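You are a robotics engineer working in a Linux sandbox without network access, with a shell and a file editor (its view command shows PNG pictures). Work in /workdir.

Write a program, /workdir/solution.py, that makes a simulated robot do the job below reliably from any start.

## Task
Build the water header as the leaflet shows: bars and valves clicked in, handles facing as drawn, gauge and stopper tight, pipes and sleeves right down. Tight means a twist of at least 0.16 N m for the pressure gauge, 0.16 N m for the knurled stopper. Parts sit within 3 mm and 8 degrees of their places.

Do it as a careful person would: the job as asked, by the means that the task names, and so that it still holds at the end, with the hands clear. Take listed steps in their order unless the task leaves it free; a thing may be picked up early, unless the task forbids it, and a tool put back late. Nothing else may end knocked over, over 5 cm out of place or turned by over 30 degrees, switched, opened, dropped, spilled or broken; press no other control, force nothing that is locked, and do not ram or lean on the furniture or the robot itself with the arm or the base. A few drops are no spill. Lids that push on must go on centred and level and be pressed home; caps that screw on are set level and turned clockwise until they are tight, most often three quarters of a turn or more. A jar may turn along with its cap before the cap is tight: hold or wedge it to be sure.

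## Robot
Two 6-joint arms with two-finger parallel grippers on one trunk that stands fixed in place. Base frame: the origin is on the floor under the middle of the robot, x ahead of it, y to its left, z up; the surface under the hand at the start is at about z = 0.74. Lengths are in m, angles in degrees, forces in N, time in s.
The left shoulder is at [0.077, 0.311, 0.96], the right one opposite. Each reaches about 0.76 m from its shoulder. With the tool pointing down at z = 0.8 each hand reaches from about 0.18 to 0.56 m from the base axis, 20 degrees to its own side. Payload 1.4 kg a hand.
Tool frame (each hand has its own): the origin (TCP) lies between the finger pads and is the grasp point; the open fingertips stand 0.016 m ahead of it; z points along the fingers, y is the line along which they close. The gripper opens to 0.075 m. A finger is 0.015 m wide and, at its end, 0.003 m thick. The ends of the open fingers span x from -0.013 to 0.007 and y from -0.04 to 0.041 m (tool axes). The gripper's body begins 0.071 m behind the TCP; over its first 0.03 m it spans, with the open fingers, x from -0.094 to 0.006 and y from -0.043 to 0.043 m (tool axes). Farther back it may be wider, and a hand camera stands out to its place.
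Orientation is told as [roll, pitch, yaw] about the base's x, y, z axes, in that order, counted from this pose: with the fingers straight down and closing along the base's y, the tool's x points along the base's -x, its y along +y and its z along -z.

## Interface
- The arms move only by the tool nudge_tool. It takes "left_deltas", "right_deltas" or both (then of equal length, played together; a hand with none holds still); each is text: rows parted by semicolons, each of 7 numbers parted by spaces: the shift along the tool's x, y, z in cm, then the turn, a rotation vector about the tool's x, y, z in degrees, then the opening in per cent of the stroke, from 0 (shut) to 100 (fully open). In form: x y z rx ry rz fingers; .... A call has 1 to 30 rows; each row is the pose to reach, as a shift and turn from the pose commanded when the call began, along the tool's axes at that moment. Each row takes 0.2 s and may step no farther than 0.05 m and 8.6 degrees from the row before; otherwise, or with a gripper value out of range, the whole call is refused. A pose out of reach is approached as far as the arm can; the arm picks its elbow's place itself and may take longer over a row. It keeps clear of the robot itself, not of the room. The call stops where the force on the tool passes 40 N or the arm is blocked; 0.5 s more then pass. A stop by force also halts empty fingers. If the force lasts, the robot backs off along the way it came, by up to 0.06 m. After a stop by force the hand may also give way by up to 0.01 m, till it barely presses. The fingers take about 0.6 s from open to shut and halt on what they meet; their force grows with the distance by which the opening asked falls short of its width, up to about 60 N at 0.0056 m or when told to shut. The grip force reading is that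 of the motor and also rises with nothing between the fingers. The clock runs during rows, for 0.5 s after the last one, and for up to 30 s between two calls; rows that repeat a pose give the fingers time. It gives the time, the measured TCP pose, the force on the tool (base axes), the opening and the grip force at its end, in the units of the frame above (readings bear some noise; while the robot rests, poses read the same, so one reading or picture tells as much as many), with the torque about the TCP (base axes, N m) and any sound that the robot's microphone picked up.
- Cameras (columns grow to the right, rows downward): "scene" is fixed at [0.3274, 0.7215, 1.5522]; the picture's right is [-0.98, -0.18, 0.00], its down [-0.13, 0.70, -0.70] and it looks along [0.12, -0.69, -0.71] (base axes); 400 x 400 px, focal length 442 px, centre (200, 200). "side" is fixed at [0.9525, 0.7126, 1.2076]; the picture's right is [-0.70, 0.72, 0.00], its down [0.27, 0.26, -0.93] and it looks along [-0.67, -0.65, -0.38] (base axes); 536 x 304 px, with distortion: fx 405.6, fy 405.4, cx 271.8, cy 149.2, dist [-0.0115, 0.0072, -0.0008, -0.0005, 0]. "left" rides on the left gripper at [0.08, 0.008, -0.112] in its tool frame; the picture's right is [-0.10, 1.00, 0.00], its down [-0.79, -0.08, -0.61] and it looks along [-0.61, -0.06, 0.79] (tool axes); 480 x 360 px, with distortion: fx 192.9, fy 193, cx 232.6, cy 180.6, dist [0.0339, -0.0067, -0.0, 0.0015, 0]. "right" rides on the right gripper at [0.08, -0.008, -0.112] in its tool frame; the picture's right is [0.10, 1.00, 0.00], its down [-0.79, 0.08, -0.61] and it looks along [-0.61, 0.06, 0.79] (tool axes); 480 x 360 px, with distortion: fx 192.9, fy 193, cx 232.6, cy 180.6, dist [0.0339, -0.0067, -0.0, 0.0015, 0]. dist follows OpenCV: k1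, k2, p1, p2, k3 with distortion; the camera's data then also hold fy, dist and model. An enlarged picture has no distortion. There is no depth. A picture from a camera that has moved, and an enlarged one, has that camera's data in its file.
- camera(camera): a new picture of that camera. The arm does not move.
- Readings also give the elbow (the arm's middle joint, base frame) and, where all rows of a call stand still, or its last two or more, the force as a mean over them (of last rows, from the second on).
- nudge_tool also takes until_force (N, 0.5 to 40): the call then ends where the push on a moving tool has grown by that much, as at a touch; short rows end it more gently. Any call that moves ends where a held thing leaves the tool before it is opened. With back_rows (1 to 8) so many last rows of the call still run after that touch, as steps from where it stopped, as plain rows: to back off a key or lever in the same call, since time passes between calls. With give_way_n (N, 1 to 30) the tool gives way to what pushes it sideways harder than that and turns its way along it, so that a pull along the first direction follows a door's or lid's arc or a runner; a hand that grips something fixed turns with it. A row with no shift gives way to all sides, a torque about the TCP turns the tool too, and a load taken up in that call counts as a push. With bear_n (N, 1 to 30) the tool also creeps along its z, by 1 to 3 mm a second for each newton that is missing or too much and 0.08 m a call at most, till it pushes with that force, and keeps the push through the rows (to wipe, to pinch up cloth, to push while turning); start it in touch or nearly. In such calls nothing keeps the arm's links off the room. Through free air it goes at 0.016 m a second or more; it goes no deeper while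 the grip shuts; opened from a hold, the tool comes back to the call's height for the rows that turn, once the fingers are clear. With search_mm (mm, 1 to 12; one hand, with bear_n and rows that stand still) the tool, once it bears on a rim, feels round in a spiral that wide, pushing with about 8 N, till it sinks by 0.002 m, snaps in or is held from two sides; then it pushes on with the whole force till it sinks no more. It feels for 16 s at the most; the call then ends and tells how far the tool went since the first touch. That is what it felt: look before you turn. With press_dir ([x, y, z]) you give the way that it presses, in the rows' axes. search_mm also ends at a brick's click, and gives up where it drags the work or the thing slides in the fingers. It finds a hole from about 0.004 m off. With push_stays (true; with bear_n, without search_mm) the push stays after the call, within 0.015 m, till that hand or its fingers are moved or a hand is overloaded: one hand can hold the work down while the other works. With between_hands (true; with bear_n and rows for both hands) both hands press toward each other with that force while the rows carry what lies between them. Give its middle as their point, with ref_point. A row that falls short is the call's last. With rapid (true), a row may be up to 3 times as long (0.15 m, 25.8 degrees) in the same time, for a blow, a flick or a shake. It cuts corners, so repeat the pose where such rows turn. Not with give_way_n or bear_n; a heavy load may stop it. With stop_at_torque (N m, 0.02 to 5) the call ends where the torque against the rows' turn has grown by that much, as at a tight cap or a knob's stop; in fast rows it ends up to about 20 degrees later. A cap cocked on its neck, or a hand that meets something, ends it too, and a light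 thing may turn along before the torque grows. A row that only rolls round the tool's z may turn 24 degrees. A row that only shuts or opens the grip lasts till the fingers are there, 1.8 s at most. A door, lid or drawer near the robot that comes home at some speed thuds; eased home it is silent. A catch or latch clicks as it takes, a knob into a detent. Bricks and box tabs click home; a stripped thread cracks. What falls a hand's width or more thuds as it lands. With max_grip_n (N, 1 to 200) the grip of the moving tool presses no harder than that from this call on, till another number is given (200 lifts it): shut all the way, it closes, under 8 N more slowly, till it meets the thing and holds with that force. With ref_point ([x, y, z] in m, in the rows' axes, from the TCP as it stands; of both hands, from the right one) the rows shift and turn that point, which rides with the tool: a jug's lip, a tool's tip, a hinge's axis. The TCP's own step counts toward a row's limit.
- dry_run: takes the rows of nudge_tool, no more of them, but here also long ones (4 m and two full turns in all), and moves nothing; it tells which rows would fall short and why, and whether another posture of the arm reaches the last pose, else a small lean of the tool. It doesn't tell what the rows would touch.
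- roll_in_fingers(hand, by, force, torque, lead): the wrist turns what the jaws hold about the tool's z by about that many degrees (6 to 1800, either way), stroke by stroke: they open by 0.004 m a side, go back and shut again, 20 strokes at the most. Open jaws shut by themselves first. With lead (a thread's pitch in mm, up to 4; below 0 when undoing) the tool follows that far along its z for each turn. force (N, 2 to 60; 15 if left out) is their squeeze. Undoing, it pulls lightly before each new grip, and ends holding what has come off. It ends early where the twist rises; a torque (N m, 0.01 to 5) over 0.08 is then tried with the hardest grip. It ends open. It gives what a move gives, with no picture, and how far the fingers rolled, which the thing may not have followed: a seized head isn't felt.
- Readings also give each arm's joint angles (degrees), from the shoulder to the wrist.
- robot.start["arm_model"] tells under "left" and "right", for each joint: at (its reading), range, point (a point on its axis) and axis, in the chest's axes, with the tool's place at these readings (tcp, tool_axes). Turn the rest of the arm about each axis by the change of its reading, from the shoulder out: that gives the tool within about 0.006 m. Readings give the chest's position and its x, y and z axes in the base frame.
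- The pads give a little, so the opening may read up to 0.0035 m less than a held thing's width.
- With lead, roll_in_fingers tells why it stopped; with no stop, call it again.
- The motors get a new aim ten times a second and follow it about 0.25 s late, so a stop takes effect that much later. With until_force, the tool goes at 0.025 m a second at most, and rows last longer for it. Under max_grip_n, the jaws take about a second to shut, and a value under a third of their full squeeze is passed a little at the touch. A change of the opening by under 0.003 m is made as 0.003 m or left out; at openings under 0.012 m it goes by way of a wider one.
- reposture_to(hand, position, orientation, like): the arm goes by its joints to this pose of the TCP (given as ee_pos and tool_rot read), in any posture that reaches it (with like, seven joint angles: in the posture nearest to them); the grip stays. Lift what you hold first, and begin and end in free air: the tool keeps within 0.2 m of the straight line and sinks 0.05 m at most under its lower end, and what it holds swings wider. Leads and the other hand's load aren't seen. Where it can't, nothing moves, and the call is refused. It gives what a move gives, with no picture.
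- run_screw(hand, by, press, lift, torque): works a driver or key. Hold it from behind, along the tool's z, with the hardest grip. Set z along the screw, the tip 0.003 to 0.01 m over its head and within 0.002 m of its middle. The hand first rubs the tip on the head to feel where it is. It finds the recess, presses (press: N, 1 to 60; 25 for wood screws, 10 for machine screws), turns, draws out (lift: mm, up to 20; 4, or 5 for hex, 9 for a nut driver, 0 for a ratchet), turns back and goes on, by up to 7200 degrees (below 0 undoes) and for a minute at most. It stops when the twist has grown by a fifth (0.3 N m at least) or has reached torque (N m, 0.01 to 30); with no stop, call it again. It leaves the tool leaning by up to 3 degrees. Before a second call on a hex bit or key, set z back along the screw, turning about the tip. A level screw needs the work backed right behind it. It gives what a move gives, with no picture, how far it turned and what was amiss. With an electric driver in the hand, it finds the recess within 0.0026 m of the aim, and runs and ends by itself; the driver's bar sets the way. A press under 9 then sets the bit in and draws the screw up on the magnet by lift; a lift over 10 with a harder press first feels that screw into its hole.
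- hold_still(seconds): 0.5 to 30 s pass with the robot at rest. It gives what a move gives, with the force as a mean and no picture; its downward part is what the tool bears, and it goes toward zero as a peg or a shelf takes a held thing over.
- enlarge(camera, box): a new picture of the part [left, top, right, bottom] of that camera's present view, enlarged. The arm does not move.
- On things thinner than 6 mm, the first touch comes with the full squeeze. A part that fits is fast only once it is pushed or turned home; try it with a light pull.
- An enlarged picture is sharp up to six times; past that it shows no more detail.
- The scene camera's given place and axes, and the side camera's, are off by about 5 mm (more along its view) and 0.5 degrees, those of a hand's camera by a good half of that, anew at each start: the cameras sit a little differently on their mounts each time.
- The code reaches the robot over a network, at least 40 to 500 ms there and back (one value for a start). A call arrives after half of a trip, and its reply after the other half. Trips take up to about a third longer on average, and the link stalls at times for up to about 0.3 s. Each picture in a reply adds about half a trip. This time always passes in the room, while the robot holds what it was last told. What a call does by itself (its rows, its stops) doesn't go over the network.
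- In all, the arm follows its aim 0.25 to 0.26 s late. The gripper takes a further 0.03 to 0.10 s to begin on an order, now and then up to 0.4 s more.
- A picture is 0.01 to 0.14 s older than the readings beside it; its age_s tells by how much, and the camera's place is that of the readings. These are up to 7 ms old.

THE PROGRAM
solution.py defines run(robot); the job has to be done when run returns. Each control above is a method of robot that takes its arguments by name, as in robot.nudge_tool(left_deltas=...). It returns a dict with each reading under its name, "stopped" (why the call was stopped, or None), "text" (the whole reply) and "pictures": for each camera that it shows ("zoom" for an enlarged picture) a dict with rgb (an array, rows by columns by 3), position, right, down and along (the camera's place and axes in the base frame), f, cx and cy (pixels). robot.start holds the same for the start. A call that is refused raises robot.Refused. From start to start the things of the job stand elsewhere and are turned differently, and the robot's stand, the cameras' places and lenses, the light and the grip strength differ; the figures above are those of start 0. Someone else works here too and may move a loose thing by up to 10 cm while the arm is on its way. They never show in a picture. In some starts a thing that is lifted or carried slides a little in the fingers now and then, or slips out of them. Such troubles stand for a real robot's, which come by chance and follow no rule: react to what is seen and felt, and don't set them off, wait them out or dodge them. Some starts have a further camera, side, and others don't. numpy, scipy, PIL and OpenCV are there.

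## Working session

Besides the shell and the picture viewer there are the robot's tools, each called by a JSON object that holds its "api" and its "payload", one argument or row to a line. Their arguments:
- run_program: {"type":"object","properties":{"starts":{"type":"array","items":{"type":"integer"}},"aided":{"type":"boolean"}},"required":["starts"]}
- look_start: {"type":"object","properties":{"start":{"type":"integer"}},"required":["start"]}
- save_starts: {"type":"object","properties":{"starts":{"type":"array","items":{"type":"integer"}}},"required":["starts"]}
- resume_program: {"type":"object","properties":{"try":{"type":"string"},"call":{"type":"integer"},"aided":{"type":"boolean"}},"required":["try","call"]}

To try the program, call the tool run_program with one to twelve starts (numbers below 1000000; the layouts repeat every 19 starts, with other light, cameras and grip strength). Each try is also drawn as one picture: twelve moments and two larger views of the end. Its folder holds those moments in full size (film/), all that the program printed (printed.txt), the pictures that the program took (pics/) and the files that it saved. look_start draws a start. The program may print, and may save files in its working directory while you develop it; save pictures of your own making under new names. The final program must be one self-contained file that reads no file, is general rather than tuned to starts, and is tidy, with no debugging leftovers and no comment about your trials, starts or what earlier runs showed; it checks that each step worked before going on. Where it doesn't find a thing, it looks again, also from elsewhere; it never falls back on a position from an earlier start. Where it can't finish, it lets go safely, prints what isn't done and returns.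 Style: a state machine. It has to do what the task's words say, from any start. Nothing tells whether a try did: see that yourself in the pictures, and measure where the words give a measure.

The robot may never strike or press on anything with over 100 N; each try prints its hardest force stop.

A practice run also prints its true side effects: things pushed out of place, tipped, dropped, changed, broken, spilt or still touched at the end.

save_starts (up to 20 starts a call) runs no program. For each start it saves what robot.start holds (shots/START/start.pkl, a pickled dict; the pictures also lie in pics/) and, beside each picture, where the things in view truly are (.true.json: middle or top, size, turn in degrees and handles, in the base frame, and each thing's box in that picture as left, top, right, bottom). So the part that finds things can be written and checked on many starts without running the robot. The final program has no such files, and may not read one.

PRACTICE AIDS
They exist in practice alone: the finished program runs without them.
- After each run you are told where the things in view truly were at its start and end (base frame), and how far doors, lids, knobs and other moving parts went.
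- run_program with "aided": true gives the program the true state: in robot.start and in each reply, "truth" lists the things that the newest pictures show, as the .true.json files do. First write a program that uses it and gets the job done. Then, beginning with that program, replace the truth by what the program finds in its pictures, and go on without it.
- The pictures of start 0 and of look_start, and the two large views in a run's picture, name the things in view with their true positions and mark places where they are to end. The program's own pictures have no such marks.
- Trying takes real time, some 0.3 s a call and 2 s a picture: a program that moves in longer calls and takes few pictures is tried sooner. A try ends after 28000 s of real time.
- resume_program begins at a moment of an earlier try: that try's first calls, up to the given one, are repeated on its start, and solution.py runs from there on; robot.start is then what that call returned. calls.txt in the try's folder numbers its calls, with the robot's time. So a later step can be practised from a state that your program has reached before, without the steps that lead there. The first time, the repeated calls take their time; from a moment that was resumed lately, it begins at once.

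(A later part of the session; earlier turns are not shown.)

```bash
cd /workdir && cat src/25_colours.py src/30_vision.py
```

```text
# ---------------------------------------------------------------- colours

COLOUR_LOW, COLOUR_STEP, COLOUR_CELLS = np.array([-1.0, -1.4, -2.4]), np.array([0.015, 0.025, 0.1]), (140, 100, 36)

# A material's colours lie along a line of (redness, blueness), told against the bench's own colour.
# Then come the line's width, the range of brightness and the softness of that range's ends.
COLOURS = ((BENCH, (-0.11, 0.17), (0.03, -0.03), 0.024, (-0.3, 0.25), 0.2),
           (BENCH, (0.00, 0.00), (0.13, -0.12), 0.033, (-0.75, -0.2), 0.2),
           (WOOD, (-0.15, 0.12), (-0.035, -0.05), 0.022, (0.05, 0.7), 0.2),
           (WOOD, (-0.04, -0.04), (0.07, -0.17), 0.025, (-0.7, -0.1), 0.25),
           (BRASS, (0.04, -0.33), (0.27, -1.15), 0.055, (-1.5, 0.3), 0.3),
           (BRASS, (-0.13, -0.16), (0.04, -0.5), 0.05, (0.0, 0.8), 0.2),
           (COPPER, (0.19, -0.15), (0.36, -0.33), 0.045, (-1.7, 0.3), 0.3),
           (COPPER, (0.36, -0.35), (0.58, -0.75), 0.06, (-2.0, 0.3), 0.3),
           (RED, (0.35, 0.08), (0.85, 0.02), 0.11, (-1.7, 0.3), 0.3),
           (BLUE, (-0.33, 0.52), (-0.75, 0.85), 0.085, (-1.7, 0.3), 0.3),
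           (DARK, (-0.24, 0.32), (-0.12, 0.16), 0.045, (-2.5, -0.45), 0.2),
           (DARK, (-0.12, 0.16), (0.03, -0.05), 0.045, (-2.5, -1.0), 0.2),
           (PALE, (-0.26, 0.34), (-0.18, 0.22), 0.035, (0.0, 1.2), 0.25),
           (STEEL, (-0.26, 0.36), (-0.16, 0.23), 0.05, (-1.0, 1.2), 0.3),
           (PAPER, (-0.26, 0.36), (-0.09, 0.17), 0.035, (-0.7, 1.2), 0.25))


def likeness_table():
    """For each cell of colour, how well it suits each material, from 0 to 1."""
    cells = np.indices(COLOUR_CELLS).reshape(3, -1).T * COLOUR_STEP + COLOUR_LOW
    table = np.zeros((len(cells), ANY + 1), np.float32)
    for material, start, end, width, (low, high), softness in COLOURS:
        line, offset = np.subtract(end, start), cells[:, :2] - start
        aside = norm(offset - np.clip(offset @ line / (line @ line), 0, 1)[:, None] * line) / width
        beyond = (cells[:, 2] - np.clip(cells[:, 2], low, high)) / softness
        table[:, material] = np.maximum(table[:, material], (1 + (aside ** 2 + beyond ** 2) / 6) ** -3)
    table /= np.maximum(table.max(1, keepdims=True), 0.05)
    table[:, SHADE] = 1 / (1 + np.exp((cells[:, 2] + 0.4) / 0.12))
    table[:, ANY] = 1
    return table


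LIKENESS = likeness_table()
# ---------------------------------------------------------------- pictures

def colour_features(rgb):
    """Redness, blueness and brightness on log scales."""
    logs = np.log(np.maximum(rgb, 0) + np.float32(8))
    return np.stack([logs[..., 0] - logs[..., 1], logs[..., 2] - logs[..., 1], logs.mean(-1)], -1)


class View:
    """A picture without distortion, and the pose of the camera on its mount."""

    def __init__(self, picture, mount=None):
        self.f, self.centre = picture["f"], np.array([picture["cx"], picture["cy"]]) - 0.5
        self.rgb = np.asarray(picture["rgb"], np.float32)
        self.size = np.array(self.rgb.shape[1::-1])
        if "dist" in picture:
            lens, ideal = (np.array([[self.f, 0, self.centre[0]], [0, fy, self.centre[1]], [0, 0, 1]])
                           for fy in (picture["fy"], self.f))
            maps = cv2.initUndistortRectifyMap(lens, np.array(picture["dist"], float), None, ideal,
                                               tuple(self.size), cv2.CV_32FC1)
            self.rgb = cv2.remap(self.rgb, *maps, cv2.INTER_CUBIC, borderMode=cv2.BORDER_REPLICATE)
        self.frame = pose(picture["position"], nearest_turn(np.c_[picture["right"], picture["down"], picture["along"]]))
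        self.mount, self.tint, self.blurred, self.hidden = mount, np.zeros(3), {}, None

    @property
    def eye(self):
        return self.frame[:3, 3]

    def project(self, points):
        local = (points - self.eye) @ self.frame[:3, :3]
        depth = np.maximum(local[..., 2], 1e-4)
        return local[..., :2] * (self.f / depth)[..., None] + self.centre, depth

    def rays(self, pixels):
        flat = (pixels - self.centre) / self.f
        return unit(np.concatenate([flat, np.ones_like(flat[..., :1])], -1)) @ self.frame[:3, :3].T

    def holds(self, pixels, margin=3):
        return ((pixels > margin) & (pixels < self.size - 1 - margin)).all(-1)

    def shows(self, pixels):
        """Whether pixels lie in the picture and aren't hidden by the robot."""
        columns, rows = np.clip(pixels, 0, self.size - 1).astype(int).T
        return self.holds(pixels) & ~self.hidden[rows, columns]

    def sight(self, body):
        """How well a still shows a body: the part of it that is in the picture, times its scale there."""
        pixels, depth = self.project(carry(body.frame, body.shape.swatches[0]))
        return self.shows(pixels).mean() * self.f / norm(body.middle - self.eye)

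    def mask(self, solids, margin):
        """The pixels that are covered by the hulls of some sets of points."""
        mask = np.zeros(self.size[::-1], np.uint8)
        for points in solids:
            pixels, depth = self.project(points)
            if (depth > 0.01).sum() > 2:
                hull = cv2.convexHull(np.clip(pixels[depth > 0.01], -5000, 5000).round().astype(np.int32))
                cv2.fillConvexPoly(mask, hull, 1)
        return cv2.dilate(mask, np.ones((2 * margin + 1,) * 2, np.uint8)) > 0

    def still(self):
        """A copy that no longer rides on the arm."""
        still = copy(self)
        still.mount = None
        return still

    def box_round(self, points):
        """A box of the picture's proportions that holds some points, or None if they aren't in view."""
        pixels = self.project(np.asarray(points))[0]
        if not self.holds(pixels.mean(0), 10):
            return None
        low, high = pixels.min(0) - 8, pixels.max(0) + 8
        half = self.size / 2 * np.clip(((high - low) / self.size).max(), 1 / 5, 0.7)
        middle = np.clip((low + high) / 2, half + 1, self.size - half - 1)
        return [int(n) for n in np.r_[middle - half, middle + half]]

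    def sample(self, pixels, blur):
        blur = round(2 * blur) / 2 + 0.2
        if blur not in self.blurred:
            self.blurred[blur] = cv2.GaussianBlur(self.rgb, (0, 0), blur)
        return cv2.remap(self.blurred[blur], pixels.astype(np.float32), None, cv2.INTER_LINEAR,
                         borderMode=cv2.BORDER_REPLICATE)

    def adapt(self, tint):
        """Takes the bench's hue as known, and its brightness from the wood in this picture."""
        colours = colour_features(self.rgb[::6, ::6]).reshape(-1, 3)
        wooden = norm(colours[:, :2] - tint[:2]) < 0.07
        self.tint = np.r_[tint[:2], np.median(np.r_[colours[wooden, 2] - 0.05, [tint[2]] * 150])]

    def likeness(self, rgb):
        """For each colour, its row in the table LIKENESS."""
        cells = (colour_features(rgb) - self.tint - COLOUR_LOW) / COLOUR_STEP + 0.5
        return np.ravel_multi_index(tuple(np.moveaxis(cells.astype(int), -1, 0)), COLOUR_CELLS, mode="clip")


def nearest_turn(matrix):
    u, _, v = np.linalg.svd(matrix)
    return u @ v


class Outline:
    """The edges that a scene should show in a view, and the evidence across each of them."""

    STEPS = 14

    def __init__(self, view, scene, wanted):
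        self.view, self.scene = view, scene
        rows = [np.zeros((0, 8))]
        pixels, depth = view.project(scene.centre)
        shown = view.holds(pixels, -(2 * view.f * scene.reach / depth)[:, None])
        for i in np.nonzero(shown & (scene.crisp > 0) & wanted[scene.owner])[0]:
            rows.append(self.candidates(i))
        rows = np.vstack(rows)
        pixels, depth = view.project(rows[:, :3])
        along = (view.project(rows[:, :3] + 1e-4 * rows[:, 3:6])[0] - pixels) * (depth / view.f / 1e-4)[:, None]
        keep = view.holds(pixels, 4) & (depth > 0.04) & (norm(along) > 0.3)
        if view.mount is None:
            keep &= view.shows(pixels)
        rows, pixels, depth, along = rows[keep], pixels[keep], depth[keep], along[keep]
        solid, scale = rows[:, 6].astype(int), view.f / depth
        across = unit(along) @ [[0, 1], [-1, 0]]
        side = np.maximum(1.0, 0.6 * MM * scale)
        one, two = (scene.cast(view.eye, view.rays(pixels + s * side[:, None] * across)) for s in (-1, 1))
        front = norm(rows[:, :3] - view.eye) - 2 * MM - 3 * side / scale
        keep = (one[1] == solid) | (two[1] == solid)
        for hit in (one, two):
            keep &= (hit[1] == solid) | (hit[0] > front)
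        step = abs(one[0] - two[0]) > 4 * MM + 6 * side / scale
        keep &= (one[2] != two[2]) | step | ((one[3] * two[3]).sum(1) < 0.7)
        self.points, self.pixels, self.across = rows[keep, :3], pixels[keep], across[keep]
        self.solid, self.scale, self.owner = solid[keep], scale[keep], scene.owner[solid[keep]]
        self.materials = np.c_[one[2], two[2]][keep]
        self.own = np.c_[one[1] == solid, two[1] == solid][keep]
        plain = (self.materials[:, 0] == self.materials[:, 1]) & (scene.bore[self.solid] == 0)
        self.length = (rows[:, 7] * np.minimum(norm(along), 1))[keep] * scene.crisp[self.solid]
        self.length *= np.where(plain, 0.35, 1)
        slope = ((self.pixels - view.centre) * self.across).sum(1) / view.f
        self.pull = (np.c_[self.across, -slope] * self.scale[:, None]) @ view.frame[:3, :3].T

    def candidates(self, i):
        """Rows of point, direction, solid and length for the edges of a solid that face the camera."""
        solid, frame = self.scene.solids[i], self.scene.frame[i]
        eye = (self.view.eye - frame[:3, 3]) @ frame[:3, :3]
        stride = int(np.clip(max(3.5 * norm(eye) / self.view.f, solid.reach / 25) / MM, 2, 9))
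        edges = solid.edges[stride // 2::stride]
        sight = eye - edges[:, :3]
        edges = edges[((sight * edges[:, 6:9]).sum(1) > 0) | ((sight * edges[:, 9:]).sum(1) > 0), :6]
        if 0 < solid.radius < norm(eye[:2]):
            count = int(2 * solid.half[2] / (stride * MM))
            levels = np.outer((np.arange(count) - (count - 1) / 2) * stride * MM, Z)
            for sign in (-1, 1):
                angle = np.arctan2(eye[1], eye[0]) + sign * np.arccos(solid.radius / norm(eye[:2]))
                line = levels + solid.radius * np.array([np.cos(angle), np.sin(angle), 0])
                edges = np.vstack([edges, np.c_[line, np.tile(Z, (count, 1))]])
        return np.c_[carry(frame, edges[:, :3]), edges[:, 3:] @ frame[:3, :3].T,
                     np.tile([i, stride * MM], (len(edges), 1))]

    def measure(self, reach):
        """Looks for edges up to reach (pixels, for each point) to both sides."""
        view, n = self.view, self.STEPS
        self.step = np.clip(reach / (n - 4), np.maximum(0.6, 0.2 * MM * self.scale), None)
        self.evidence = self.offsets = np.zeros((len(self.points), 2 * n - 5))
        if not len(self.points):
            return
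        line = self.pixels[:, None] + (np.arange(-n, n + 1) * self.step[:, None])[..., None] * self.across[:, None]
        aside = (self.across @ [[0, 1], [-1, 0]] * np.maximum(1.2, 0.6 * MM * self.scale)[:, None])[:, None]
        lanes = [view.sample(line + s * aside, 0.45 * np.median(self.step) + 0.2) for s in (-1, 0, 1)]
        colours = sum(lanes) / 3
        level = colours[:, 1:-1].mean(-1) + 25
        slope = norm(colours[:, 2:] - colours[:, :-2])
        drift = norm(lanes[2] - lanes[0])[:, 1:-1] * (self.step[:, None] / norm(aside))
        left, middle, right = slope[:, 1:-3], slope[:, 2:-2], slope[:, 3:-1]
        contrast = (np.maximum(slope - 1.2 * drift, 0) / level)[:, 2:-2]
        peak = (middle >= left) & (middle > right)
        cells = view.likeness(colours)
        before, after = cells[:, :-6], cells[:, 6:]
        first, second = self.materials[:, :1], self.materials[:, 1:]
        floor = np.where(self.own, 0.15, 0.5)
        fits = (np.maximum(LIKENESS[before, first], floor[:, :1]) * np.maximum(LIKENESS[after, second], floor[:, 1:]))
        spills = np.maximum(LIKENESS[after, first] - LIKENESS[after, second],
                            LIKENESS[before, second] - LIKENESS[before, first])
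        self.evidence = peak * contrast ** 2 / (contrast ** 2 + 0.07 ** 2) * fits * (1 - 0.7 * np.clip(spills, 0, 1))
        fine = np.clip((left - right) / (2 * (left - 2 * middle + right) - 1e-6), -0.5, 0.5)
        self.offsets = (np.arange(3 - n, n - 2) + fine) * self.step[:, None]

    def match(self, shift, width):
        """For edges shifted by so many pixels: where their evidence lies, and how much there is."""
        weights = self.evidence * np.exp(-0.5 * ((self.offsets - shift[:, None]) / width[:, None]) ** 2)
        sharp = weights ** 2
        best = weights.max(1, initial=0)
        return (sharp * self.offsets).sum(1) / (sharp.sum(1) + 1e-12), best * 1.25 / (best + 0.25)

    def profile(self, width):
        """Evidence as a function of the shift in steps, widened for a coarse search."""
        n = self.evidence.shape[1]
        kernel = np.exp(-0.5 * ((np.arange(-2, n + 2)[:, None] - np.arange(n)) / width) ** 2)
        kernel[[0, -1]] = 0
        return (self.evidence[:, None] * kernel).max(2, initial=0) * self.length[:, None]


class Fit:
    """Moves the camera mounts and the bodies, as far as their covariances allow, onto the edges seen."""

    def __init__(self, views, bodies, wanted=None):
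        self.views, self.bodies = views, bodies
        self.wanted = np.array([wanted is None or b in wanted for b in bodies])
        nodes = [v.mount for v in views] + [b for b, w in zip(bodies, self.wanted) if w and self.in_sight(b)]
        self.nodes = [n for n in dict.fromkeys(nodes) if n is not None and n.cov is not None]
        self.slots = {n: slice(6 * i, 6 * i + 6) for i, n in enumerate(self.nodes)}
        self.prior = np.zeros((6 * len(self.nodes),) * 2)
        for node, slot in self.slots.items():
            self.prior[slot, slot] = np.linalg.inv(node.cov)
        self.moved = np.zeros(len(self.prior))
        self.cov = np.linalg.inv(self.prior)

    def in_sight(self, body):
        for view in self.views:
            pixel, depth = view.project(body.middle)
            if view.holds(pixel, -1.5 * view.f * body.shape.size / depth):
                return True
        return False

    def run(self, searches=1, rounds=2):
        for i in range(searches):
            self.observe(self.cov * 0.2 ** i, 2.6)
            self.apply(self.settle(self.search(0.45 ** i), (1.6, 1.2)))
        for i in range(rounds):
            self.observe(self.cov, 0)
            self.apply(self.settle(0 * self.moved, (3, 2, 1.5, 1.5) if i == 0 else (2, 1.5, 1.3)))
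        return self

    def commit(self):
        """Keeps what was learnt as the bodies' new covariances."""
        for node, slot in self.slots.items():
            node.cov = self.posterior[slot, slot] + 0.02 * (node.cov - self.posterior[slot, slot])
        return self

    def observe(self, cov, sigmas):
        scene = Scene(self.bodies)
        self.outlines = [Outline(view, scene, self.wanted) for view in self.views]
        self.slopes = [self.slope(outline) for outline in self.outlines]
        for outline, slope in zip(self.outlines, self.slopes):
            outline.measure(sigmas * np.sqrt(np.maximum((slope @ cov * slope).sum(1), 0)))

    def slope(self, outline):
        """How far each edge point moves across itself for each twist of each node."""
        out = np.zeros((len(outline.points), len(self.moved)))
        for node, slot in self.slots.items():
            rides = np.array([b is node or b.holder is node for b in self.bodies], float)
            sign = (rides - (outline.view.mount is node))[outline.owner]
            rows = np.nonzero(sign)[0]
            pull = outline.pull[rows] * sign[rows, None]
            out[rows, slot] = np.c_[pull, np.cross(outline.points[rows] - node.middle, pull)]
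        return out

    def search(self, spread):
        """A random search, node by node, for the twists with the most evidence."""
        slope = np.vstack([s / o.step[:, None] for s, o in zip(self.slopes, self.outlines)]).astype(np.float32)
        profiles = [np.vstack([o.profile(width) for o in self.outlines]) for width in (2.0, 1.0)]
        twist, last = 0 * self.moved, profiles[0].shape[1] - 1
        for node, slot in self.slots.items():
            rows = np.nonzero(slope[:, slot].any(1))[0]
            stride = 1 + len(rows) // 500
            rows = rows[::stride]
            base = slope[rows] @ twist + last / 2 + 0.5
            root, best = np.linalg.cholesky(node.cov) * spread, np.zeros((1, 6))
            for size, count, profile in ((1.1, 700, 0), (0.4, 300, 0), (0.2, 200, 1), (0.1, 200, 1)):
                tries = np.vstack([best, best[RNG.integers(len(best), size=count)]
                                   + size * RNG.normal(size=(count, 6)) @ root.T])
                cells = np.clip(base + tries.astype(np.float32) @ slope[rows, slot].T, 0, last).astype(int)
                gain = profiles[profile][rows, cells].sum(1) * stride / (4 * MM)
                total = tries + self.moved[slot]
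                best = tries[np.argsort(0.3 * (total @ self.prior[slot, slot] * total).sum(1) - gain)[:8]]
            twist[slot] = best[0]
        return twist

    def settle(self, twist, widths):
        for width in widths:
            matrix, vector = self.prior.copy(), -self.prior @ self.moved
            found, length = np.zeros((2, len(self.bodies)))
            for outline, slope in zip(self.outlines, self.slopes):
                offset, share = outline.match(slope @ twist, width * outline.step + 0.15 * MM * outline.scale)
                noise = (0.4 * outline.step) ** 2 + 0.3 ** 2 + (0.2 * MM * outline.scale) ** 2
                outline.offset, outline.share = offset, share
                outline.weight = share * outline.length / (8 * MM) / noise
                matrix += slope.T * outline.weight @ slope
                vector += slope.T @ (outline.weight * offset)
                found += np.bincount(outline.owner, share * outline.length, len(found))
                length += np.bincount(outline.owner, outline.length, len(found))
            twist = np.linalg.solve(matrix, vector)
        self.posterior = np.linalg.inv(matrix)
        for i in np.nonzero(self.wanted)[0]:
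            self.bodies[i].seen, self.bodies[i].support = length[i], found[i] / (length[i] + 1e-9)
        return twist

    def apply(self, twist):
        self.moved += twist
        for node, slot in reversed(self.slots.items()):
            motion = twist_about(twist[slot], node.middle)
            riders = [b for b in self.bodies if b.holder is node] + [v for v in self.views if v.mount is node]
            for thing in [node] + riders:
                thing.frame = motion @ thing.frame
```

```bash
cd /workdir && cat src/35_finder.py src/40_plan.py
```

```text
# ---------------------------------------------------------------- finding things

TELLING = np.array([0, 1, 1, 1.3, 2, 2, 0.7, 2, 0.3, 1, 0.6, 1])


def within(points, region):
    return ((points[..., :2] > region[0]) & (points[..., :2] < region[1])).all(-1)


class Finder:
    """Searches views for the pose at which a shape covers the most of its own colours and the least of the bench."""

    def __init__(self, views):
        self.views = views
        ground = LIKENESS[:, [BENCH, WOOD]].max(1, keepdims=True)
        table = np.clip(1.3 * LIKENESS - 0.7 * ground - 0.3, -1, 1)
        table[:, ANY] = -0.7 * ground[:, 0]
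        table = np.clip(100 * table, -100, 100).astype(np.int8)
        self.votes = []
        for view in views:
            votes = table[view.likeness(cv2.GaussianBlur(view.rgb, (0, 0), 0.6))].astype(np.int16)
            wooden = (votes[..., ANY] < -50) * ~view.hidden * np.float32(1)
            red, blue, bright = np.moveaxis(colour_features(view.rgb) - view.tint.astype(np.float32), -1, 0)
            around = cv2.blur(bright * wooden, (35, 35)) / (cv2.blur(wooden, (35, 35)) + 1e-3)
            votes[..., WOOD] = np.clip(600 * (bright - around), -100, 100) * wooden
            votes[..., PAPER] = np.clip(500 * (blue - red - 0.22), -100, 100)
            votes = cv2.GaussianBlur(votes, (0, 0), 0.7).astype(np.int8)
            votes[view.hidden] = votes[[0, -1]] = votes[:, [0, -1]] = 0
            self.votes.append(votes)

    def explain(self, body):
        """A known body takes the votes of the pixels that it accounts for."""
        solids = [points for points, kind in zip(body.corners(), body.shape.material) if kind not in (WOOD, SHADE)]
        for view, votes in zip(self.views, self.votes):
            margin = int(1.5 + 1.5 * MM * view.f / norm(body.middle - view.eye))
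            votes[view.mask(solids, margin) & (votes[..., ANY] > -55)] = 0

    def score(self, frames, swatches):
        """For each frame, the weighted votes for some swatches, and the weight of all that vote at all."""
        points, normals, materials, signs = swatches
        total, weight = np.zeros((2, len(frames)))
        middle, size = carry(frames, points.mean(0)), np.ptp(points, axis=0).max()
        world = carry(frames, points).astype(np.float32)
        for view, votes in zip(self.views, self.votes):
            pixels, depth = view.project(middle)
            some = np.nonzero(view.holds(pixels, -0.5 * size * view.f / depth[:, None]) & (depth > 0.03))[0]
            local = (world[some] - view.eye.astype(np.float32)) @ view.frame[:3, :3].astype(np.float32)
            scale = np.float32(view.f) / np.maximum(local[..., 2], 1e-3)
            column, row = (np.clip(local[..., i] * scale + np.float32(view.centre[i] + 0.5), 0, view.size[i] - 1)
                           .astype(np.int32) for i in (0, 1))
            facing = np.einsum("ni,nij->nj", unit(view.eye - middle[some]), frames[some, :3, :3]) @ normals.T > 0.1
            cast = votes[row, column, np.where(facing, materials, ANY)] * signs
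            share = np.minimum(view.f / depth[some] / 600, 1.3) ** 2 / 100
            total[some] += share * cast.mean(-1)
            weight[some] += share * abs(cast).mean(-1)
        return total, weight

    def cover(self, body, others):
        """The votes of the pixels in which a body would show among others, and the number of those pixels."""
        scene, total, area = Scene(others + [body]), 0.0, 1.0
        for view, votes in zip(self.views, self.votes):
            if view.sight(body) > 100:
                pixels = np.clip(view.project(carry(body.frame, body.shape.hull))[0], 0, view.size - 1).astype(int)
                low, high = pixels.min(0), pixels.max(0) + 1
                stride = 1 + int(np.sqrt((high - low).prod() / 900))
                pixels = np.mgrid[low[0]:high[0]:stride, low[1]:high[1]:stride].reshape(2, -1).T
                _, solid, material, _ = scene.cast(view.eye, view.rays(pixels))
                weights = TELLING[material] * stride ** 2 * (solid >= len(scene.solids) - len(body.shape.solids))
                total += weights @ votes[pixels[:, 1], pixels[:, 0], material] / 100
                area += weights @ view.shows(pixels)
        return total, area

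    def places(self, shape, region):
        """Clusters of points over the bench that most views show in a shape's main colour, the plainest first."""
        material, points = shape.swatches[2][self.main_swatches(shape)[0]], [np.zeros((0, 3))]
        for view, votes in zip(self.views, self.votes):
            pixels = np.argwhere(votes[..., material] > 40)[:, ::-1]
            if len(pixels):
                rays = view.rays(RNG.choice(pixels, 5000) + RNG.uniform(-0.5, 0.5, (5000, 2)))
                heights = BENCH_Z + RNG.uniform(0.002, 0.04 + min(2 * shape.size, 0.05), len(rays))
                points.append(view.eye + rays * ((heights - view.eye[2]) / np.minimum(rays[:, 2], -0.01))[:, None])
        points = np.vstack(points)
        points = points[within(points, region)]
        total, weight = self.score(pose(points), (0 * Z[None], Z[None], np.array([material]), 1))
        order = np.argsort(-total / (weight + 0.7))
        points, merits = points[order], (total / (weight + 0.7))[order]
        while len(points) and merits[0] > 0.15:
            near = norm((points - points[0])[:, :2]) < 0.012 + 0.5 * shape.size
            yield points[near & (merits > 0.6 * merits[0])]
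            points, merits = points[~near], merits[~near]

    @staticmethod
    def main_swatches(shape):
        materials = shape.swatches[2]
        return np.nonzero(materials == np.bincount(materials, TELLING[materials]).argmax())[0]

    def scatter(self, shape, ground, seeds):
        """Random frames in which a shape rests on the ground and has a swatch of its main colour over a seed."""
        count = int(20000 * shape.size)
        own = shape.swatches[0][RNG.choice(self.main_swatches(shape), count)]
        axes = turn(np.outer(RNG.uniform(-np.pi, np.pi, count), Z)) @ RNG.choice(shape.postures, count)
        return ground.rested(shape, pose(RNG.choice(seeds, count) - (axes @ own[..., None])[..., 0], axes))

    @staticmethod
    def grid(region):
        """Level frames all over a region of the bench that are turned no more than a little."""
        steps = [np.arange(low, high, 14 * MM) for low, high in region.T] + [[BENCH_Z], np.arange(-27, 28, 6) * DEG]
        rows = np.stack(np.meshgrid(*steps), -1).reshape(-1, 4)
        return pose(rows[:, :3], turn(np.outer(rows[:, 3], Z)))

    def climb(self, shape, ground, frames, schedule):
        """Improves frames by random steps, and thins them out on the way; the best come first."""
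        def merit(tries):
            total = self.score(tries, shape.swatches)[0]
            return total if shape.flat else total - abs(total) * ground.fault(shape, tries)

        half = (shape.high - shape.low) / 2
        spread = np.r_[0.004 + 0.12 * half, np.clip(0.007 / np.sqrt(half @ half - half ** 2), 0, 0.25)]
        spread[2:5] *= not shape.flat
        merits = merit(frames)
        for keep, size in schedule:
            frames = self.distinct(shape, frames[np.argsort(-merits)], keep)
            twists = RNG.normal(size=(len(frames), 30, 6)) * spread * size * RNG.uniform(0.3, 1.6, (30, 1))
            twists *= RNG.random(twists.shape) < 0.6
            twists[:, 0] = 0
            tries = frames[:, None] @ twist_about(twists, shape.middle)
            merits = merit(tries.reshape(-1, 4, 4)).reshape(len(frames), -1)
            frames, merits = tries[np.arange(len(frames)), merits.argmax(1)], merits.max(1)
        return frames[np.argsort(-merits)]

    def hunt_flat(self, shape, region):
        """Likely frames of a flat shape in a region, the best first."""
        frames = self.climb(shape, None, self.grid(region), ((30, 0.6), (12, 0.5), (6, 0.3), (4, 0.2), (3, 0.1)))
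        return frames[within(carry(frames, shape.middle), region)]

    def hunt(self, shape, ground, seeds):
        """Likely frames of a part that has its main colour at some seeds."""
        frames = self.climb(shape, ground, self.scatter(shape, ground, seeds), ((16, 1), (10, 1), (6, 0.7), (4, 0.5)))
        frames = np.concatenate([frames, self.variants(shape, ground, frames[0])])
        frames = self.climb(shape, ground, frames, ((16, 0.8), (12, 0.6), (8, 0.5), (5, 0.3), (4, 0.15)))
        frames = self.distinct(shape, frames, 3)
        if shape.round:
            upright = ground.rested(shape, pose(carry(frames[:1], shape.middle)))
            frames = self.distinct(shape, np.concatenate([upright, frames]), 4)
        return frames

    @staticmethod
    def variants(shape, ground, frame):
        """Other ways in which a shape might lie at the place of a frame."""
        longest = np.argmax(shape.high - shape.low)
        spins = frame[:3, :3] @ turn(np.outer(np.arange(4) * np.pi / 2, np.eye(3)[longest]))
        axes = [spins, turn(np.pi * Z) @ spins]
        if longest != 1:
            axes.append(turn(np.outer(np.arange(8) * np.pi / 4, Z)))
        axes = np.concatenate(axes)
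        frames = pose(carry(frame, shape.centroid) - axes @ shape.centroid, axes)
        return np.concatenate([frames, ground.rested(shape, frames)])

    @staticmethod
    def distinct(shape, frames, count):
        """The first frames that differ clearly from those before them."""
        marks = carry(frames, shape.middle)
        axes = frames[:, :3, 2:3] if shape.round else frames[:, :3, :3]
        left, chosen = np.arange(len(frames)), []
        while len(left) and len(chosen) < count:
            chosen.append(left[0])
            agree = (axes[left] * axes[left[0]]).sum(1)
            alike = (abs(agree) if shape.reversible else agree).min(1) > 0.85
            left = left[(norm(marks[left] - marks[left[0]]) > 0.004 + 0.3 * shape.size) | ~alike]
        return frames[chosen]


class Ground:
    """Maps of the heights on which a thing may rest: the least and the most that they can be."""

    CELL = 2 * MM

    def __init__(self, bodies):
        self.level, self.high = np.full((2, 600, 900), BENCH_Z, np.float32)
        for body in bodies:
            if body.shape.material[0] == WOOD:
                for corners, material in zip(body.corners(), body.shape.material):
                    outline, top = cv2.convexHull(self.cells(corners)[:, ::-1].copy()), corners[:, 2].max()
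                    if material == SHADE:
                        cv2.fillConvexPoly(self.level, outline, top - HOLE_DEPTH)
                    else:
                        for heights in (self.high, self.level)[:1 + (material == WOOD)]:
                            cv2.fillConvexPoly(heights, outline, top)
        self.low, self.high = cv2.erode(self.level, np.ones((5, 5))), cv2.dilate(self.high, np.ones((3, 3)))

    def cells(self, points):
        return np.clip((points[..., :2] + [0, 0.9]) / self.CELL + 0.5, 0, [599, 899]).astype(np.int32)

    def gaps(self, shape, frames, *maps):
        """How far a shape is above each of some maps, at each frame."""
        points = carry(frames, np.vstack([shape.swatches[0][::2], shape.hull]))
        rows, columns = np.moveaxis(self.cells(points), -1, 0)
        return [(points[..., 2] - heights[rows, columns]).min(-1) for heights in maps]

    def fault(self, shape, frames):
        """How much a shape floats or is sunk; 1 is too much to be believed."""
        low, high = self.gaps(shape, frames, self.low, self.high)
        return (np.maximum(high - MM, 0) + np.maximum(-low - MM, 0)) / (16 * MM)

    def rested(self, shape, frames):
        """The same frames, raised or lowered until a shape touches the ground."""
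        return shifted(frames, np.multiply.outer(-self.gaps(shape, frames, self.low)[0], Z))
# ---------------------------------------------------------------- ways and grasps

def clearances(arm, frames, opening, scene, load=None):
    """For each tool frame, the least room between the arm and the scene (30 mm at most)."""
    out = [np.zeros(0)]
    for start in range(0, len(frames), 200):
        points, radii = arm.probes(frames[start:start + 200], opening, load)
        wide = radii > 10 * MM
        out.append(np.minimum((scene.distance(points[:, wide], 0.075) - radii[wide]).min(1),
                              (scene.distance(points[:, ~wide], 0.034) - radii[~wide]).min(1)))
    return np.minimum(np.concatenate(out), 0.03)


class Router:
    """Finds a path of joint readings that keeps an arm and its load clear of a scene."""

    ROOM = 22 * MM

    def __init__(self, arm, scene):
        self.arm, self.scene, self.load = arm, scene, arm.load()
        self.opening = max(arm.width, arm.opening)

    def room(self, path):
        return clearances(self.arm, self.arm.model.frame(path), self.opening, self.scene, self.load)

    def raised(self, q, height):
        """The highest of a few poses straight above q that is within reach."""
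        frames = shifted(self.arm.model.frame(q), np.outer([1, 0.7, 0.4], height * Z))
        return next((p for p in self.arm.model.joints(frames) if slack(p) > 2 * DEG), q)

    def leg(self, a, b):
        frames = tool_frame(self.arm.hand, np.linspace(a, b, 9))
        steps = difference(frames[1:], frames[:-1])
        length = np.maximum(norm(steps[:, :3]), 0.3 * norm(steps[:, 3:])).sum()
        return np.linspace(a, b, int(length / 0.011) + 2)[1:]

    def candidates(self, start, goal):
        yield []
        for first, second in ((0.04, 0.04), (0.09, 0.04), (0.04, 0.09), (0.1, 0.1), (0.17, 0.17)):
            yield [self.raised(start, first), self.raised(goal, second)]
        for i in range(40):
            ends = [self.raised(q, RNG.uniform(0.02, 0.12)) for q in (start, goal)]
            middle = np.mean(ends, 0) - np.array([0, 15, 0, 0, 0, 0]) * DEG + RNG.normal(size=6) * (8 + i / 2) * DEG
            if slack(middle) > 3 * DEG:
                yield [ends[0], middle, ends[1]]

    def route(self, start, goal):
        ends = self.room(np.array([start, goal]))
        best, least = None, 12 * MM
        for stops in self.candidates(start, goal):
            stops = [start] + stops + [goal]
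            path = np.vstack([self.leg(a, b) for a, b in zip(stops, stops[1:])])
            index = np.arange(len(path))
            needed = np.minimum(self.ROOM, np.minimum(ends[0] + 2 * MM * index, ends[1] + 2 * MM * index[::-1]) - MM)
            room = self.room(path)
            lack = (needed - room).max()
            if lack < least and (room > np.minimum(needed, 8 * MM) - 2 * MM).all():
                best, least = self.thinned(path, room), lack
            if least <= 0:
                break
        return best

    @staticmethod
    def thinned(path, room):
        """Fewer, longer rows where there is room; short ones near things and at the end."""
        chosen = [len(path) - 1]
        while chosen[-1] > 0:
            near = room[max(chosen[-1] - 6, 0):chosen[-1] + 4].min()
            chosen.append(max(chosen[-1] - int(np.clip(near / (7 * MM), 1, min(4, len(chosen)))), 0))
        return path[chosen[::-1]]


JAW_ROOM, BACK_OFF = 16 * MM, 35 * MM


def grasp_costs(arm, frame, grips, chosen, scene, lift):
    """What it costs to hold a part at a frame by each of the chosen grips; infinite where it can't be done."""
    costs, rows = np.full(len(grips.cost), np.inf), np.nonzero(chosen)[0]
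    tools = frame @ grips.frames[rows]
    backed = tools @ pose(-BACK_OFF * Z)
    free = np.min([slack(arm.model.joints(f)) for f in (tools, backed, shifted(tools, lift * Z))], 0)
    keep = (free > 4 * DEG) & (tools[:, 2, 2] < 0.3)
    for width in np.unique(grips.width[rows[keep]]):
        some = np.nonzero(keep & (grips.width[rows] == width))[0]
        room = clearances(arm, tools[some], width + JAW_ROOM, scene)
        some, room = some[room > 0], room[room > 0]
        room = np.minimum(room, clearances(arm, backed[some], width + JAW_ROOM, scene))
        cost = (np.clip(1 - room / (9 * MM), 0, 1) ** 2 * 4 + np.clip(1 - free[some] / (20 * DEG), 0, 1) ** 2 * 3
                + 0.8 * (1 + tools[some, 2, 2]) + 0.3 * abs(arm.model.joints(tools[some])[:, 4:]).sum(1))
        costs[rows[some]] = np.where(room > 0, cost, np.inf)
    return costs
```

```bash
cd /workdir && cat src/45_cell.py src/50_chart.py
```

```text
# ---------------------------------------------------------------- moving and looking

class Setback(Exception):
    """A step went wrong in a way that a new attempt may mend."""


class Cell:
    """The robot's two arms, and what is known of the things round them."""

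    def __init__(self, robot):
        self.robot = robot
        self.arms = [Arm(hand, robot.start) for hand in HANDS]
        self.bench = Body("bench", BENCH_TOP, pose(BENCH_Z * Z))
        self.things = [self.bench, Body("trunk", TRUNK, pose())]
        self.stopped, self.text = None, ""

    def other(self, arm):
        return self.arms[arm is self.arms[0]]

    def obstacles(self, arm, without=(), with_other=True):
        bodies = [b for b in self.things if b is not arm.held and b not in without]
        return Scene(bodies + (self.other(arm).bodies if with_other else []))

    # ---- moving

    def call(self, control, **arguments):
        reply = getattr(self.robot, control)(**arguments)
        for arm in self.arms:
            arm.read(reply)
        self.stopped, self.text = reply["stopped"], reply["text"]

    def command(self, arm, poses, **options):
        """Plays commanded poses. After a stop, or a control that steers by itself, the arm's aim isn't known."""
        poses = arm.paced(poses)
        for start in range(0, len(poses), 30):
            part = poses[start:start + 30]
            self.call("nudge_tool", **{arm.hand + "_deltas": arm.rows(part)}, **options)
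            arm.sent = part[-1]
            if self.stopped or "bear_n" in options:
                arm.sent, arm.astray = arm.reading, True
            if self.stopped:
                return

    def strive(self, arm, aims, **options):
        """Plays aims for the joints."""
        self.command(arm, tool_frame(arm.hand, np.clip(aims, LOWEST - 2 * DEG * np.eye(6)[2], HIGHEST)), **options)

    def follow(self, arm, path, free=True, **options):
        """Moves along a path of joint readings; free tells that nothing is touched at its end."""
        aims, start = arm.aims(path), arm.q
        self.strive(arm, np.vstack([aims, aims[-1]]), **options)
        if free and not self.stopped:
            arm.learn_lag(aims[-1], start if len(path) < 4 else path[-4])

    def glide(self, arm, *frames, step=12 * MM, **options):
        """Moves the true hand in straight lines through frames."""
        path, last = [], arm.frame
        for frame in frames:
            gap = difference(frame, last)
            count = int(max(norm(gap[:3]), 0.2 * norm(gap[3:])) / step) + 1
            path.extend(blend(last, frame, np.arange(1, count + 1) / count))
            last = frame
        self.follow(arm, arm.model.joints(np.array(path)), **options)

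    def tap(self, arm, step):
        """Moves sticking joints by small steps: a short pulse breaks each one loose."""
        def pulse(angles):
            return TAP_GAIN * (np.maximum(angles, 0) / DEG) ** 0.75 * DEG

        way, start, rest = np.sign(step), arm.q, arm.rest()
        cells = (step > 0).astype(int), np.arange(6)
        peak = rest + way * (arm.sticking[cells] + pulse(abs(step)))
        rows = [peak, rest + step]
        if step[0]:
            peak[0] = rest[0] + step[0] + way[0] * arm.sticking[cells][0]
            rows[1:1] = [np.r_[peak[0], rows[1][1:]]] * 2
        self.strive(arm, np.array(rows))
        gone = way * (arm.q - start)
        lack = 0.4 * (pulse(abs(step)) - pulse(gone)) + 0.05 * DEG * (gone < 0.3 * abs(step))
        arm.sticking[cells] += abs(way) * np.clip(lack, -0.25 * DEG, 0.25 * DEG)
        slip = (arm.q - start) * (1 - abs(way)) * [0, 1, 1, 1, 0.5, 0.5]
        arm.lag -= np.clip(slip, -0.3 * DEG, 0.3 * DEG) * (abs(slip) > 0.1 * DEG)

    def steer(self, arm, spot, target, weights, tolerance, sinking=False, taps=8):
        """Taps until a frame that rides on the tool is at a target, or will land on it; tells if it is."""
        for left in range(taps, -1, -1):
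            error, slope, _ = arm.miss(spot, target, sinking)
            if norm(error * weights) < tolerance or not left:
                return norm(error * weights) < tolerance
            self.tap(arm, arm.correction(error * weights, slope * weights, (0, 3, 4, 5) + (() if sinking else (1,))))

    def swing(self, arm, angle, force=0.0):
        """Lowers or raises the hand by the shoulder alone, which leaves the other joints stuck where they are."""
        reach = max(abs(angle) + DRAG[1], arm.sticking[int(angle > 0), 1] + 0.9 * DEG)
        aim = arm.rest() + np.sign(angle) * reach * np.eye(6)[1]
        self.strive(arm, np.array([aim, aim]))

    def grip(self, arm, opening, force=200):
        arm.opening = opening
        self.command(arm, [arm.sent], max_grip_n=force)

    def regain_aim(self, arm):
        """Gives the arm an absolute aim where it stands."""
        angles = Rotation.from_matrix(arm.reading[:3, :3] @ DOWN).as_euler("xyz", degrees=True)
        aim = arm.reading
        self.call("reposture_to", hand=arm.hand, position=aim[:3, 3].tolist(), orientation=angles.tolist())
        arm.sent, arm.astray = aim, False

    def travel(self, arm, frame):
        """Moves the hand to a frame by a way that keeps clear of everything."""
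        if arm.astray:
            self.regain_aim(arm)
        path = Router(arm, self.obstacles(arm)).route(arm.q, arm.model.joints(frame))
        if path is None:
            raise Setback("no free way for the %s arm" % arm.hand)
        self.follow(arm, path)
        if self.stopped:
            raise Setback("the %s arm was stopped on its way" % arm.hand)

    # ---- looking

    def snap(self, arm, box=None):
        if box is None:
            picture = self.robot.camera(camera=arm.hand)["pictures"][arm.hand]
        else:
            picture = self.robot.enlarge(camera=arm.hand, box=box)["pictures"]["zoom"]
        view = View(picture, arm.palm)
        view.arm, view.width, view.q = arm, arm.width, joint_angles(arm.hand, view.frame @ inverse(CAMERA[arm.hand]))
        self.recall(view)
        bodies = arm.bodies[:3] + ([arm.held] if arm.held else []) + self.other(arm).bodies
        view.hidden = view.mask([points for body in bodies for points in body.corners()], int(view.f / 45))
        return view

    @staticmethod
    def recall(view):
        """Thinks of an arm as standing where it stood for a view."""
        arm = view.arm
        arm.width = view.width
        arm.take(view.q)
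        view.frame = arm.frame @ arm.camera
        view.adapt(arm.tint)

    def fit(self, views, searches=1, wanted=None):
        """Fits the hands and the things to views, and keeps what is learnt."""
        before = [(arm.palm.middle, arm.frame) for arm in self.arms]
        for arm in self.arms:
            arm.model.loosen(0.3)
            arm.palm.cov = arm.model.doubt(arm.q)
        for view in views:
            view.frame = view.arm.frame @ view.arm.camera
        bodies = self.things + [body for arm in self.arms for body in arm.bodies]
        fit = Fit(views, bodies, self.things if wanted is None else wanted).run(searches).commit()
        for arm, (middle, frame) in zip(self.arms, before):
            if arm.palm in fit.slots:
                if arm.held:
                    arm.hold(arm.held)
                arm.model.learn(arm.q, np.r_[arm.palm.middle - middle, difference(arm.frame, frame)[3:]], arm.palm.cov)
                arm.arrange(arm.model.frame(arm.q))
        return fit

    def look(self, arm, points=None, searches=1):
        """Takes a picture with a hand's camera, and an enlarged one of some points."""
        view = self.snap(arm)
        self.fit([view], searches)
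        box = None if points is None else view.box_round(points)
        if box:
            self.fit([self.snap(arm, box)], 0)
        return view

    def calibrate_camera(self, arm, views):
        """Finds where the camera sits on the hand, from views of the fingers at several openings."""
        mount = Body("camera", CAMERA_BOX, CAMERA[arm.hand] @ pose(-CAMERA_BOX.middle), doubt(3, 4.5, 0.25, 0.25))
        for searches in (2, 0):
            for view in views:
                fingers = [Body("finger", FINGERS[side], pose(side * view.width / 2 * Y)) for side in (-1, 1)]
                view.mount, view.frame = mount, mount.frame @ pose(CAMERA_BOX.middle)
                Fit([view], fingers + [Body("palm", PALM, pose())]).run(searches).commit()
                mount.cov = mount.cov * 1.5
                searches = 0
        arm.camera = view.frame
        return min(finger.support for finger in fingers)


# ---------------------------------------------------------------- charting the bench

KINDS = {"cold bar": (BARS[BLUE], 1), "hot bar": (BARS[RED], 1), "blue pipe": (PIPES[BLUE], 3), "red pipe": (PIPES[RED], 2),
         "blue valve": (VALVES[BLUE], 3), "red valve": (VALVES[RED], 2), "gauge": (GAUGE, 1), "stopper": (STOPPER, 1),
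         "sleeve": (SLEEVE, 5)}


class Chart(Cell):
    """Finds the things on the bench in the views of a survey."""

    def __init__(self, robot):
        super().__init__(robot)
        self.board = None

    def learn_tint(self, arm, views):
        """Takes the colour of the bare strip of bench before the robot."""
        strip = np.c_[RNG.uniform([0.22, -0.45], [0.36, 0.5], (900, 2)), np.full(900, BENCH_Z)]
        colours = []
        for view in views:
            pixels = view.project(strip)[0]
            columns, rows = pixels[view.shows(pixels)].astype(int).T
            colours.append(view.rgb[rows, columns])
        arm.tint = np.median(colour_features(np.vstack(colours)), 0)
        for view in views:
            view.adapt(arm.tint)

    @contextmanager
    def recalling(self, views):
        """Thinks of the arms, for a while, as standing where they stood for some views."""
        now = [(arm, arm.q, arm.width) for arm in self.arms]
        for view in views:
            self.recall(view)
        yield
        for arm, q, arm.width in now:
            arm.take(q)

    def review(self, views, searches=1):
        for view in views:
            with self.recalling([view]):
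                self.fit([view], searches)

    def trial(self, view, body):
        """How much edge a view shows of a body if the camera may shift as far as it is in doubt; nothing is kept."""
        arm, frame = view.arm, body.frame
        with self.recalling([view]):
            arm.palm.cov = arm.model.doubt(arm.q)
            Fit([view], self.things + [body] + arm.bodies, [body]).run(2)
        body.frame = frame
        return body.support ** 2 * body.seen

    def find_board(self, views):
        """Finds the board with one view of each arm; it then anchors everything else."""
        region = np.array([[0.35, -0.2], [0.7, 0.2]])
        frames = [frame for view in views for frame in Finder([view]).hunt_flat(BOARD, region)[:2]]
        boards = [Body("board", BOARD, frame, doubt(20, 0.01, 0.01, 4)) for frame in frames]
        self.board = max(boards, key=lambda board: sum(self.trial(view, board) for view in views))
        self.things.append(self.board)
        with self.recalling(views):
            self.fit(views, 4)
        self.board.cov = None
        self.things.append(Body("rack", RACK, self.board.frame))

    def best(self, finder, name, shape, frames, cov, ground=None):
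        """Fits a shape to the edges from each of some frames; gives the body that suits edges and colours best."""
        bodies = [Body(name, shape, frame, cov) for frame in frames]
        for body in bodies:
            views = sorted(finder.views, key=lambda view: -view.sight(body))[:6]
            Fit(views, self.things + [body], [body]).run(2).commit()
            self.rate(body, finder, ground)
        return max(bodies, key=lambda body: body.merit, default=None)

    def rate(self, body, finder, ground):
        """Quality tells how well a body suits the pictures; merit also counts how much of them it accounts for."""
        if body.shape.flat:
            body.merit = body.quality = finder.score(body.frame[None], body.shape.swatches)[0][0] * body.support
        else:
            total, area = finder.cover(body, self.things)
            body.quality = total / (area + 300) * body.support * max(1 - ground.fault(body.shape, body.frame), 0)
            body.merit = body.quality * np.sqrt(area) * (1.15 if body.frame[2, 2] > 0.95 else 1)

    def finder(self, views):
        finder = Finder([view.still() for view in views])
        for body in self.things:
            if body.shape.crisp.any():
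                finder.explain(body)
        return finder

    def region(self, low=(-9, -9), high=(9, 9)):
        """A part of the bench, given from the board's middle."""
        return self.board.frame[:2, 3] + np.clip([low, high], *BENCH_SPAN)

    def find_furniture(self, views):
        """Finds the leaflet and the trays, which are turned no more than a little."""
        for name, shape, region in (("leaflet", LEAFLET, self.region((0.08, -0.25), (9, 0.25))),
                                    ("tray", FULL_PIPE_TRAY, self.region((-0.22, 0.22), (0.15, 0.48))),
                                    ("tray", PARTS_TRAY, self.region((-0.22, -0.48), (0.15, -0.22)))):
            finder = self.finder(views)
            body = self.best(finder, name, shape, finder.hunt_flat(shape, region), doubt(8, 0.01, 0.01, 3))
            body.shape = PIPE_TRAY if shape is FULL_PIPE_TRAY else shape
            self.things.append(body)

    def missing(self, names=KINDS):
        """The names of the parts that haven't been found, one for each."""
        found = [body.name for body in self.things]
        return [name for name in names for _ in range(KINDS[name][1] - found.count(name))]

    def candidates(self, finder, ground, name, region):
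        """The best body of a kind at each likely place, until there are enough good ones."""
        shape, bodies = KINDS[name][0], []
        for _, seeds in zip(range(10), finder.places(shape, region)):
            bodies.append(self.best(finder, name, shape, finder.hunt(shape, ground, seeds), doubt(2, 2, 5, 5), ground))
            good = [body for body in bodies if body.quality > 0.27]
            if len(good) and len(finder.distinct(shape, np.array([b.frame for b in good]), 9)) >= len(self.missing([name])):
                break
        return bodies

    def find_parts(self, views, region):
        """Finds the parts that are missing: the big before the small, and the plain cases first."""
        finder, ground, names, pool = self.finder(views), Ground(self.things), list(KINDS), []
        for group, least in ((names[:2], 0.2), (names[2:4], 0.2), (names[4:], 0.17), (names, 0.13), (names, 0.09)):
            for name in dict.fromkeys(self.missing(group)):
                pool += self.candidates(finder, ground, name, region)
            while True:
                open_ones = [body for body in pool if body.quality > least and body.name in self.missing(group)]
                if not open_ones:
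                    break
                chosen = max(open_ones, key=lambda body: body.merit)
                self.things.append(chosen)
                finder.explain(chosen)
                pool.remove(chosen)
                for body in pool:
                    if norm(body.middle - chosen.middle) < body.shape.size + chosen.shape.size:
                        self.rate(body, finder, ground)
```

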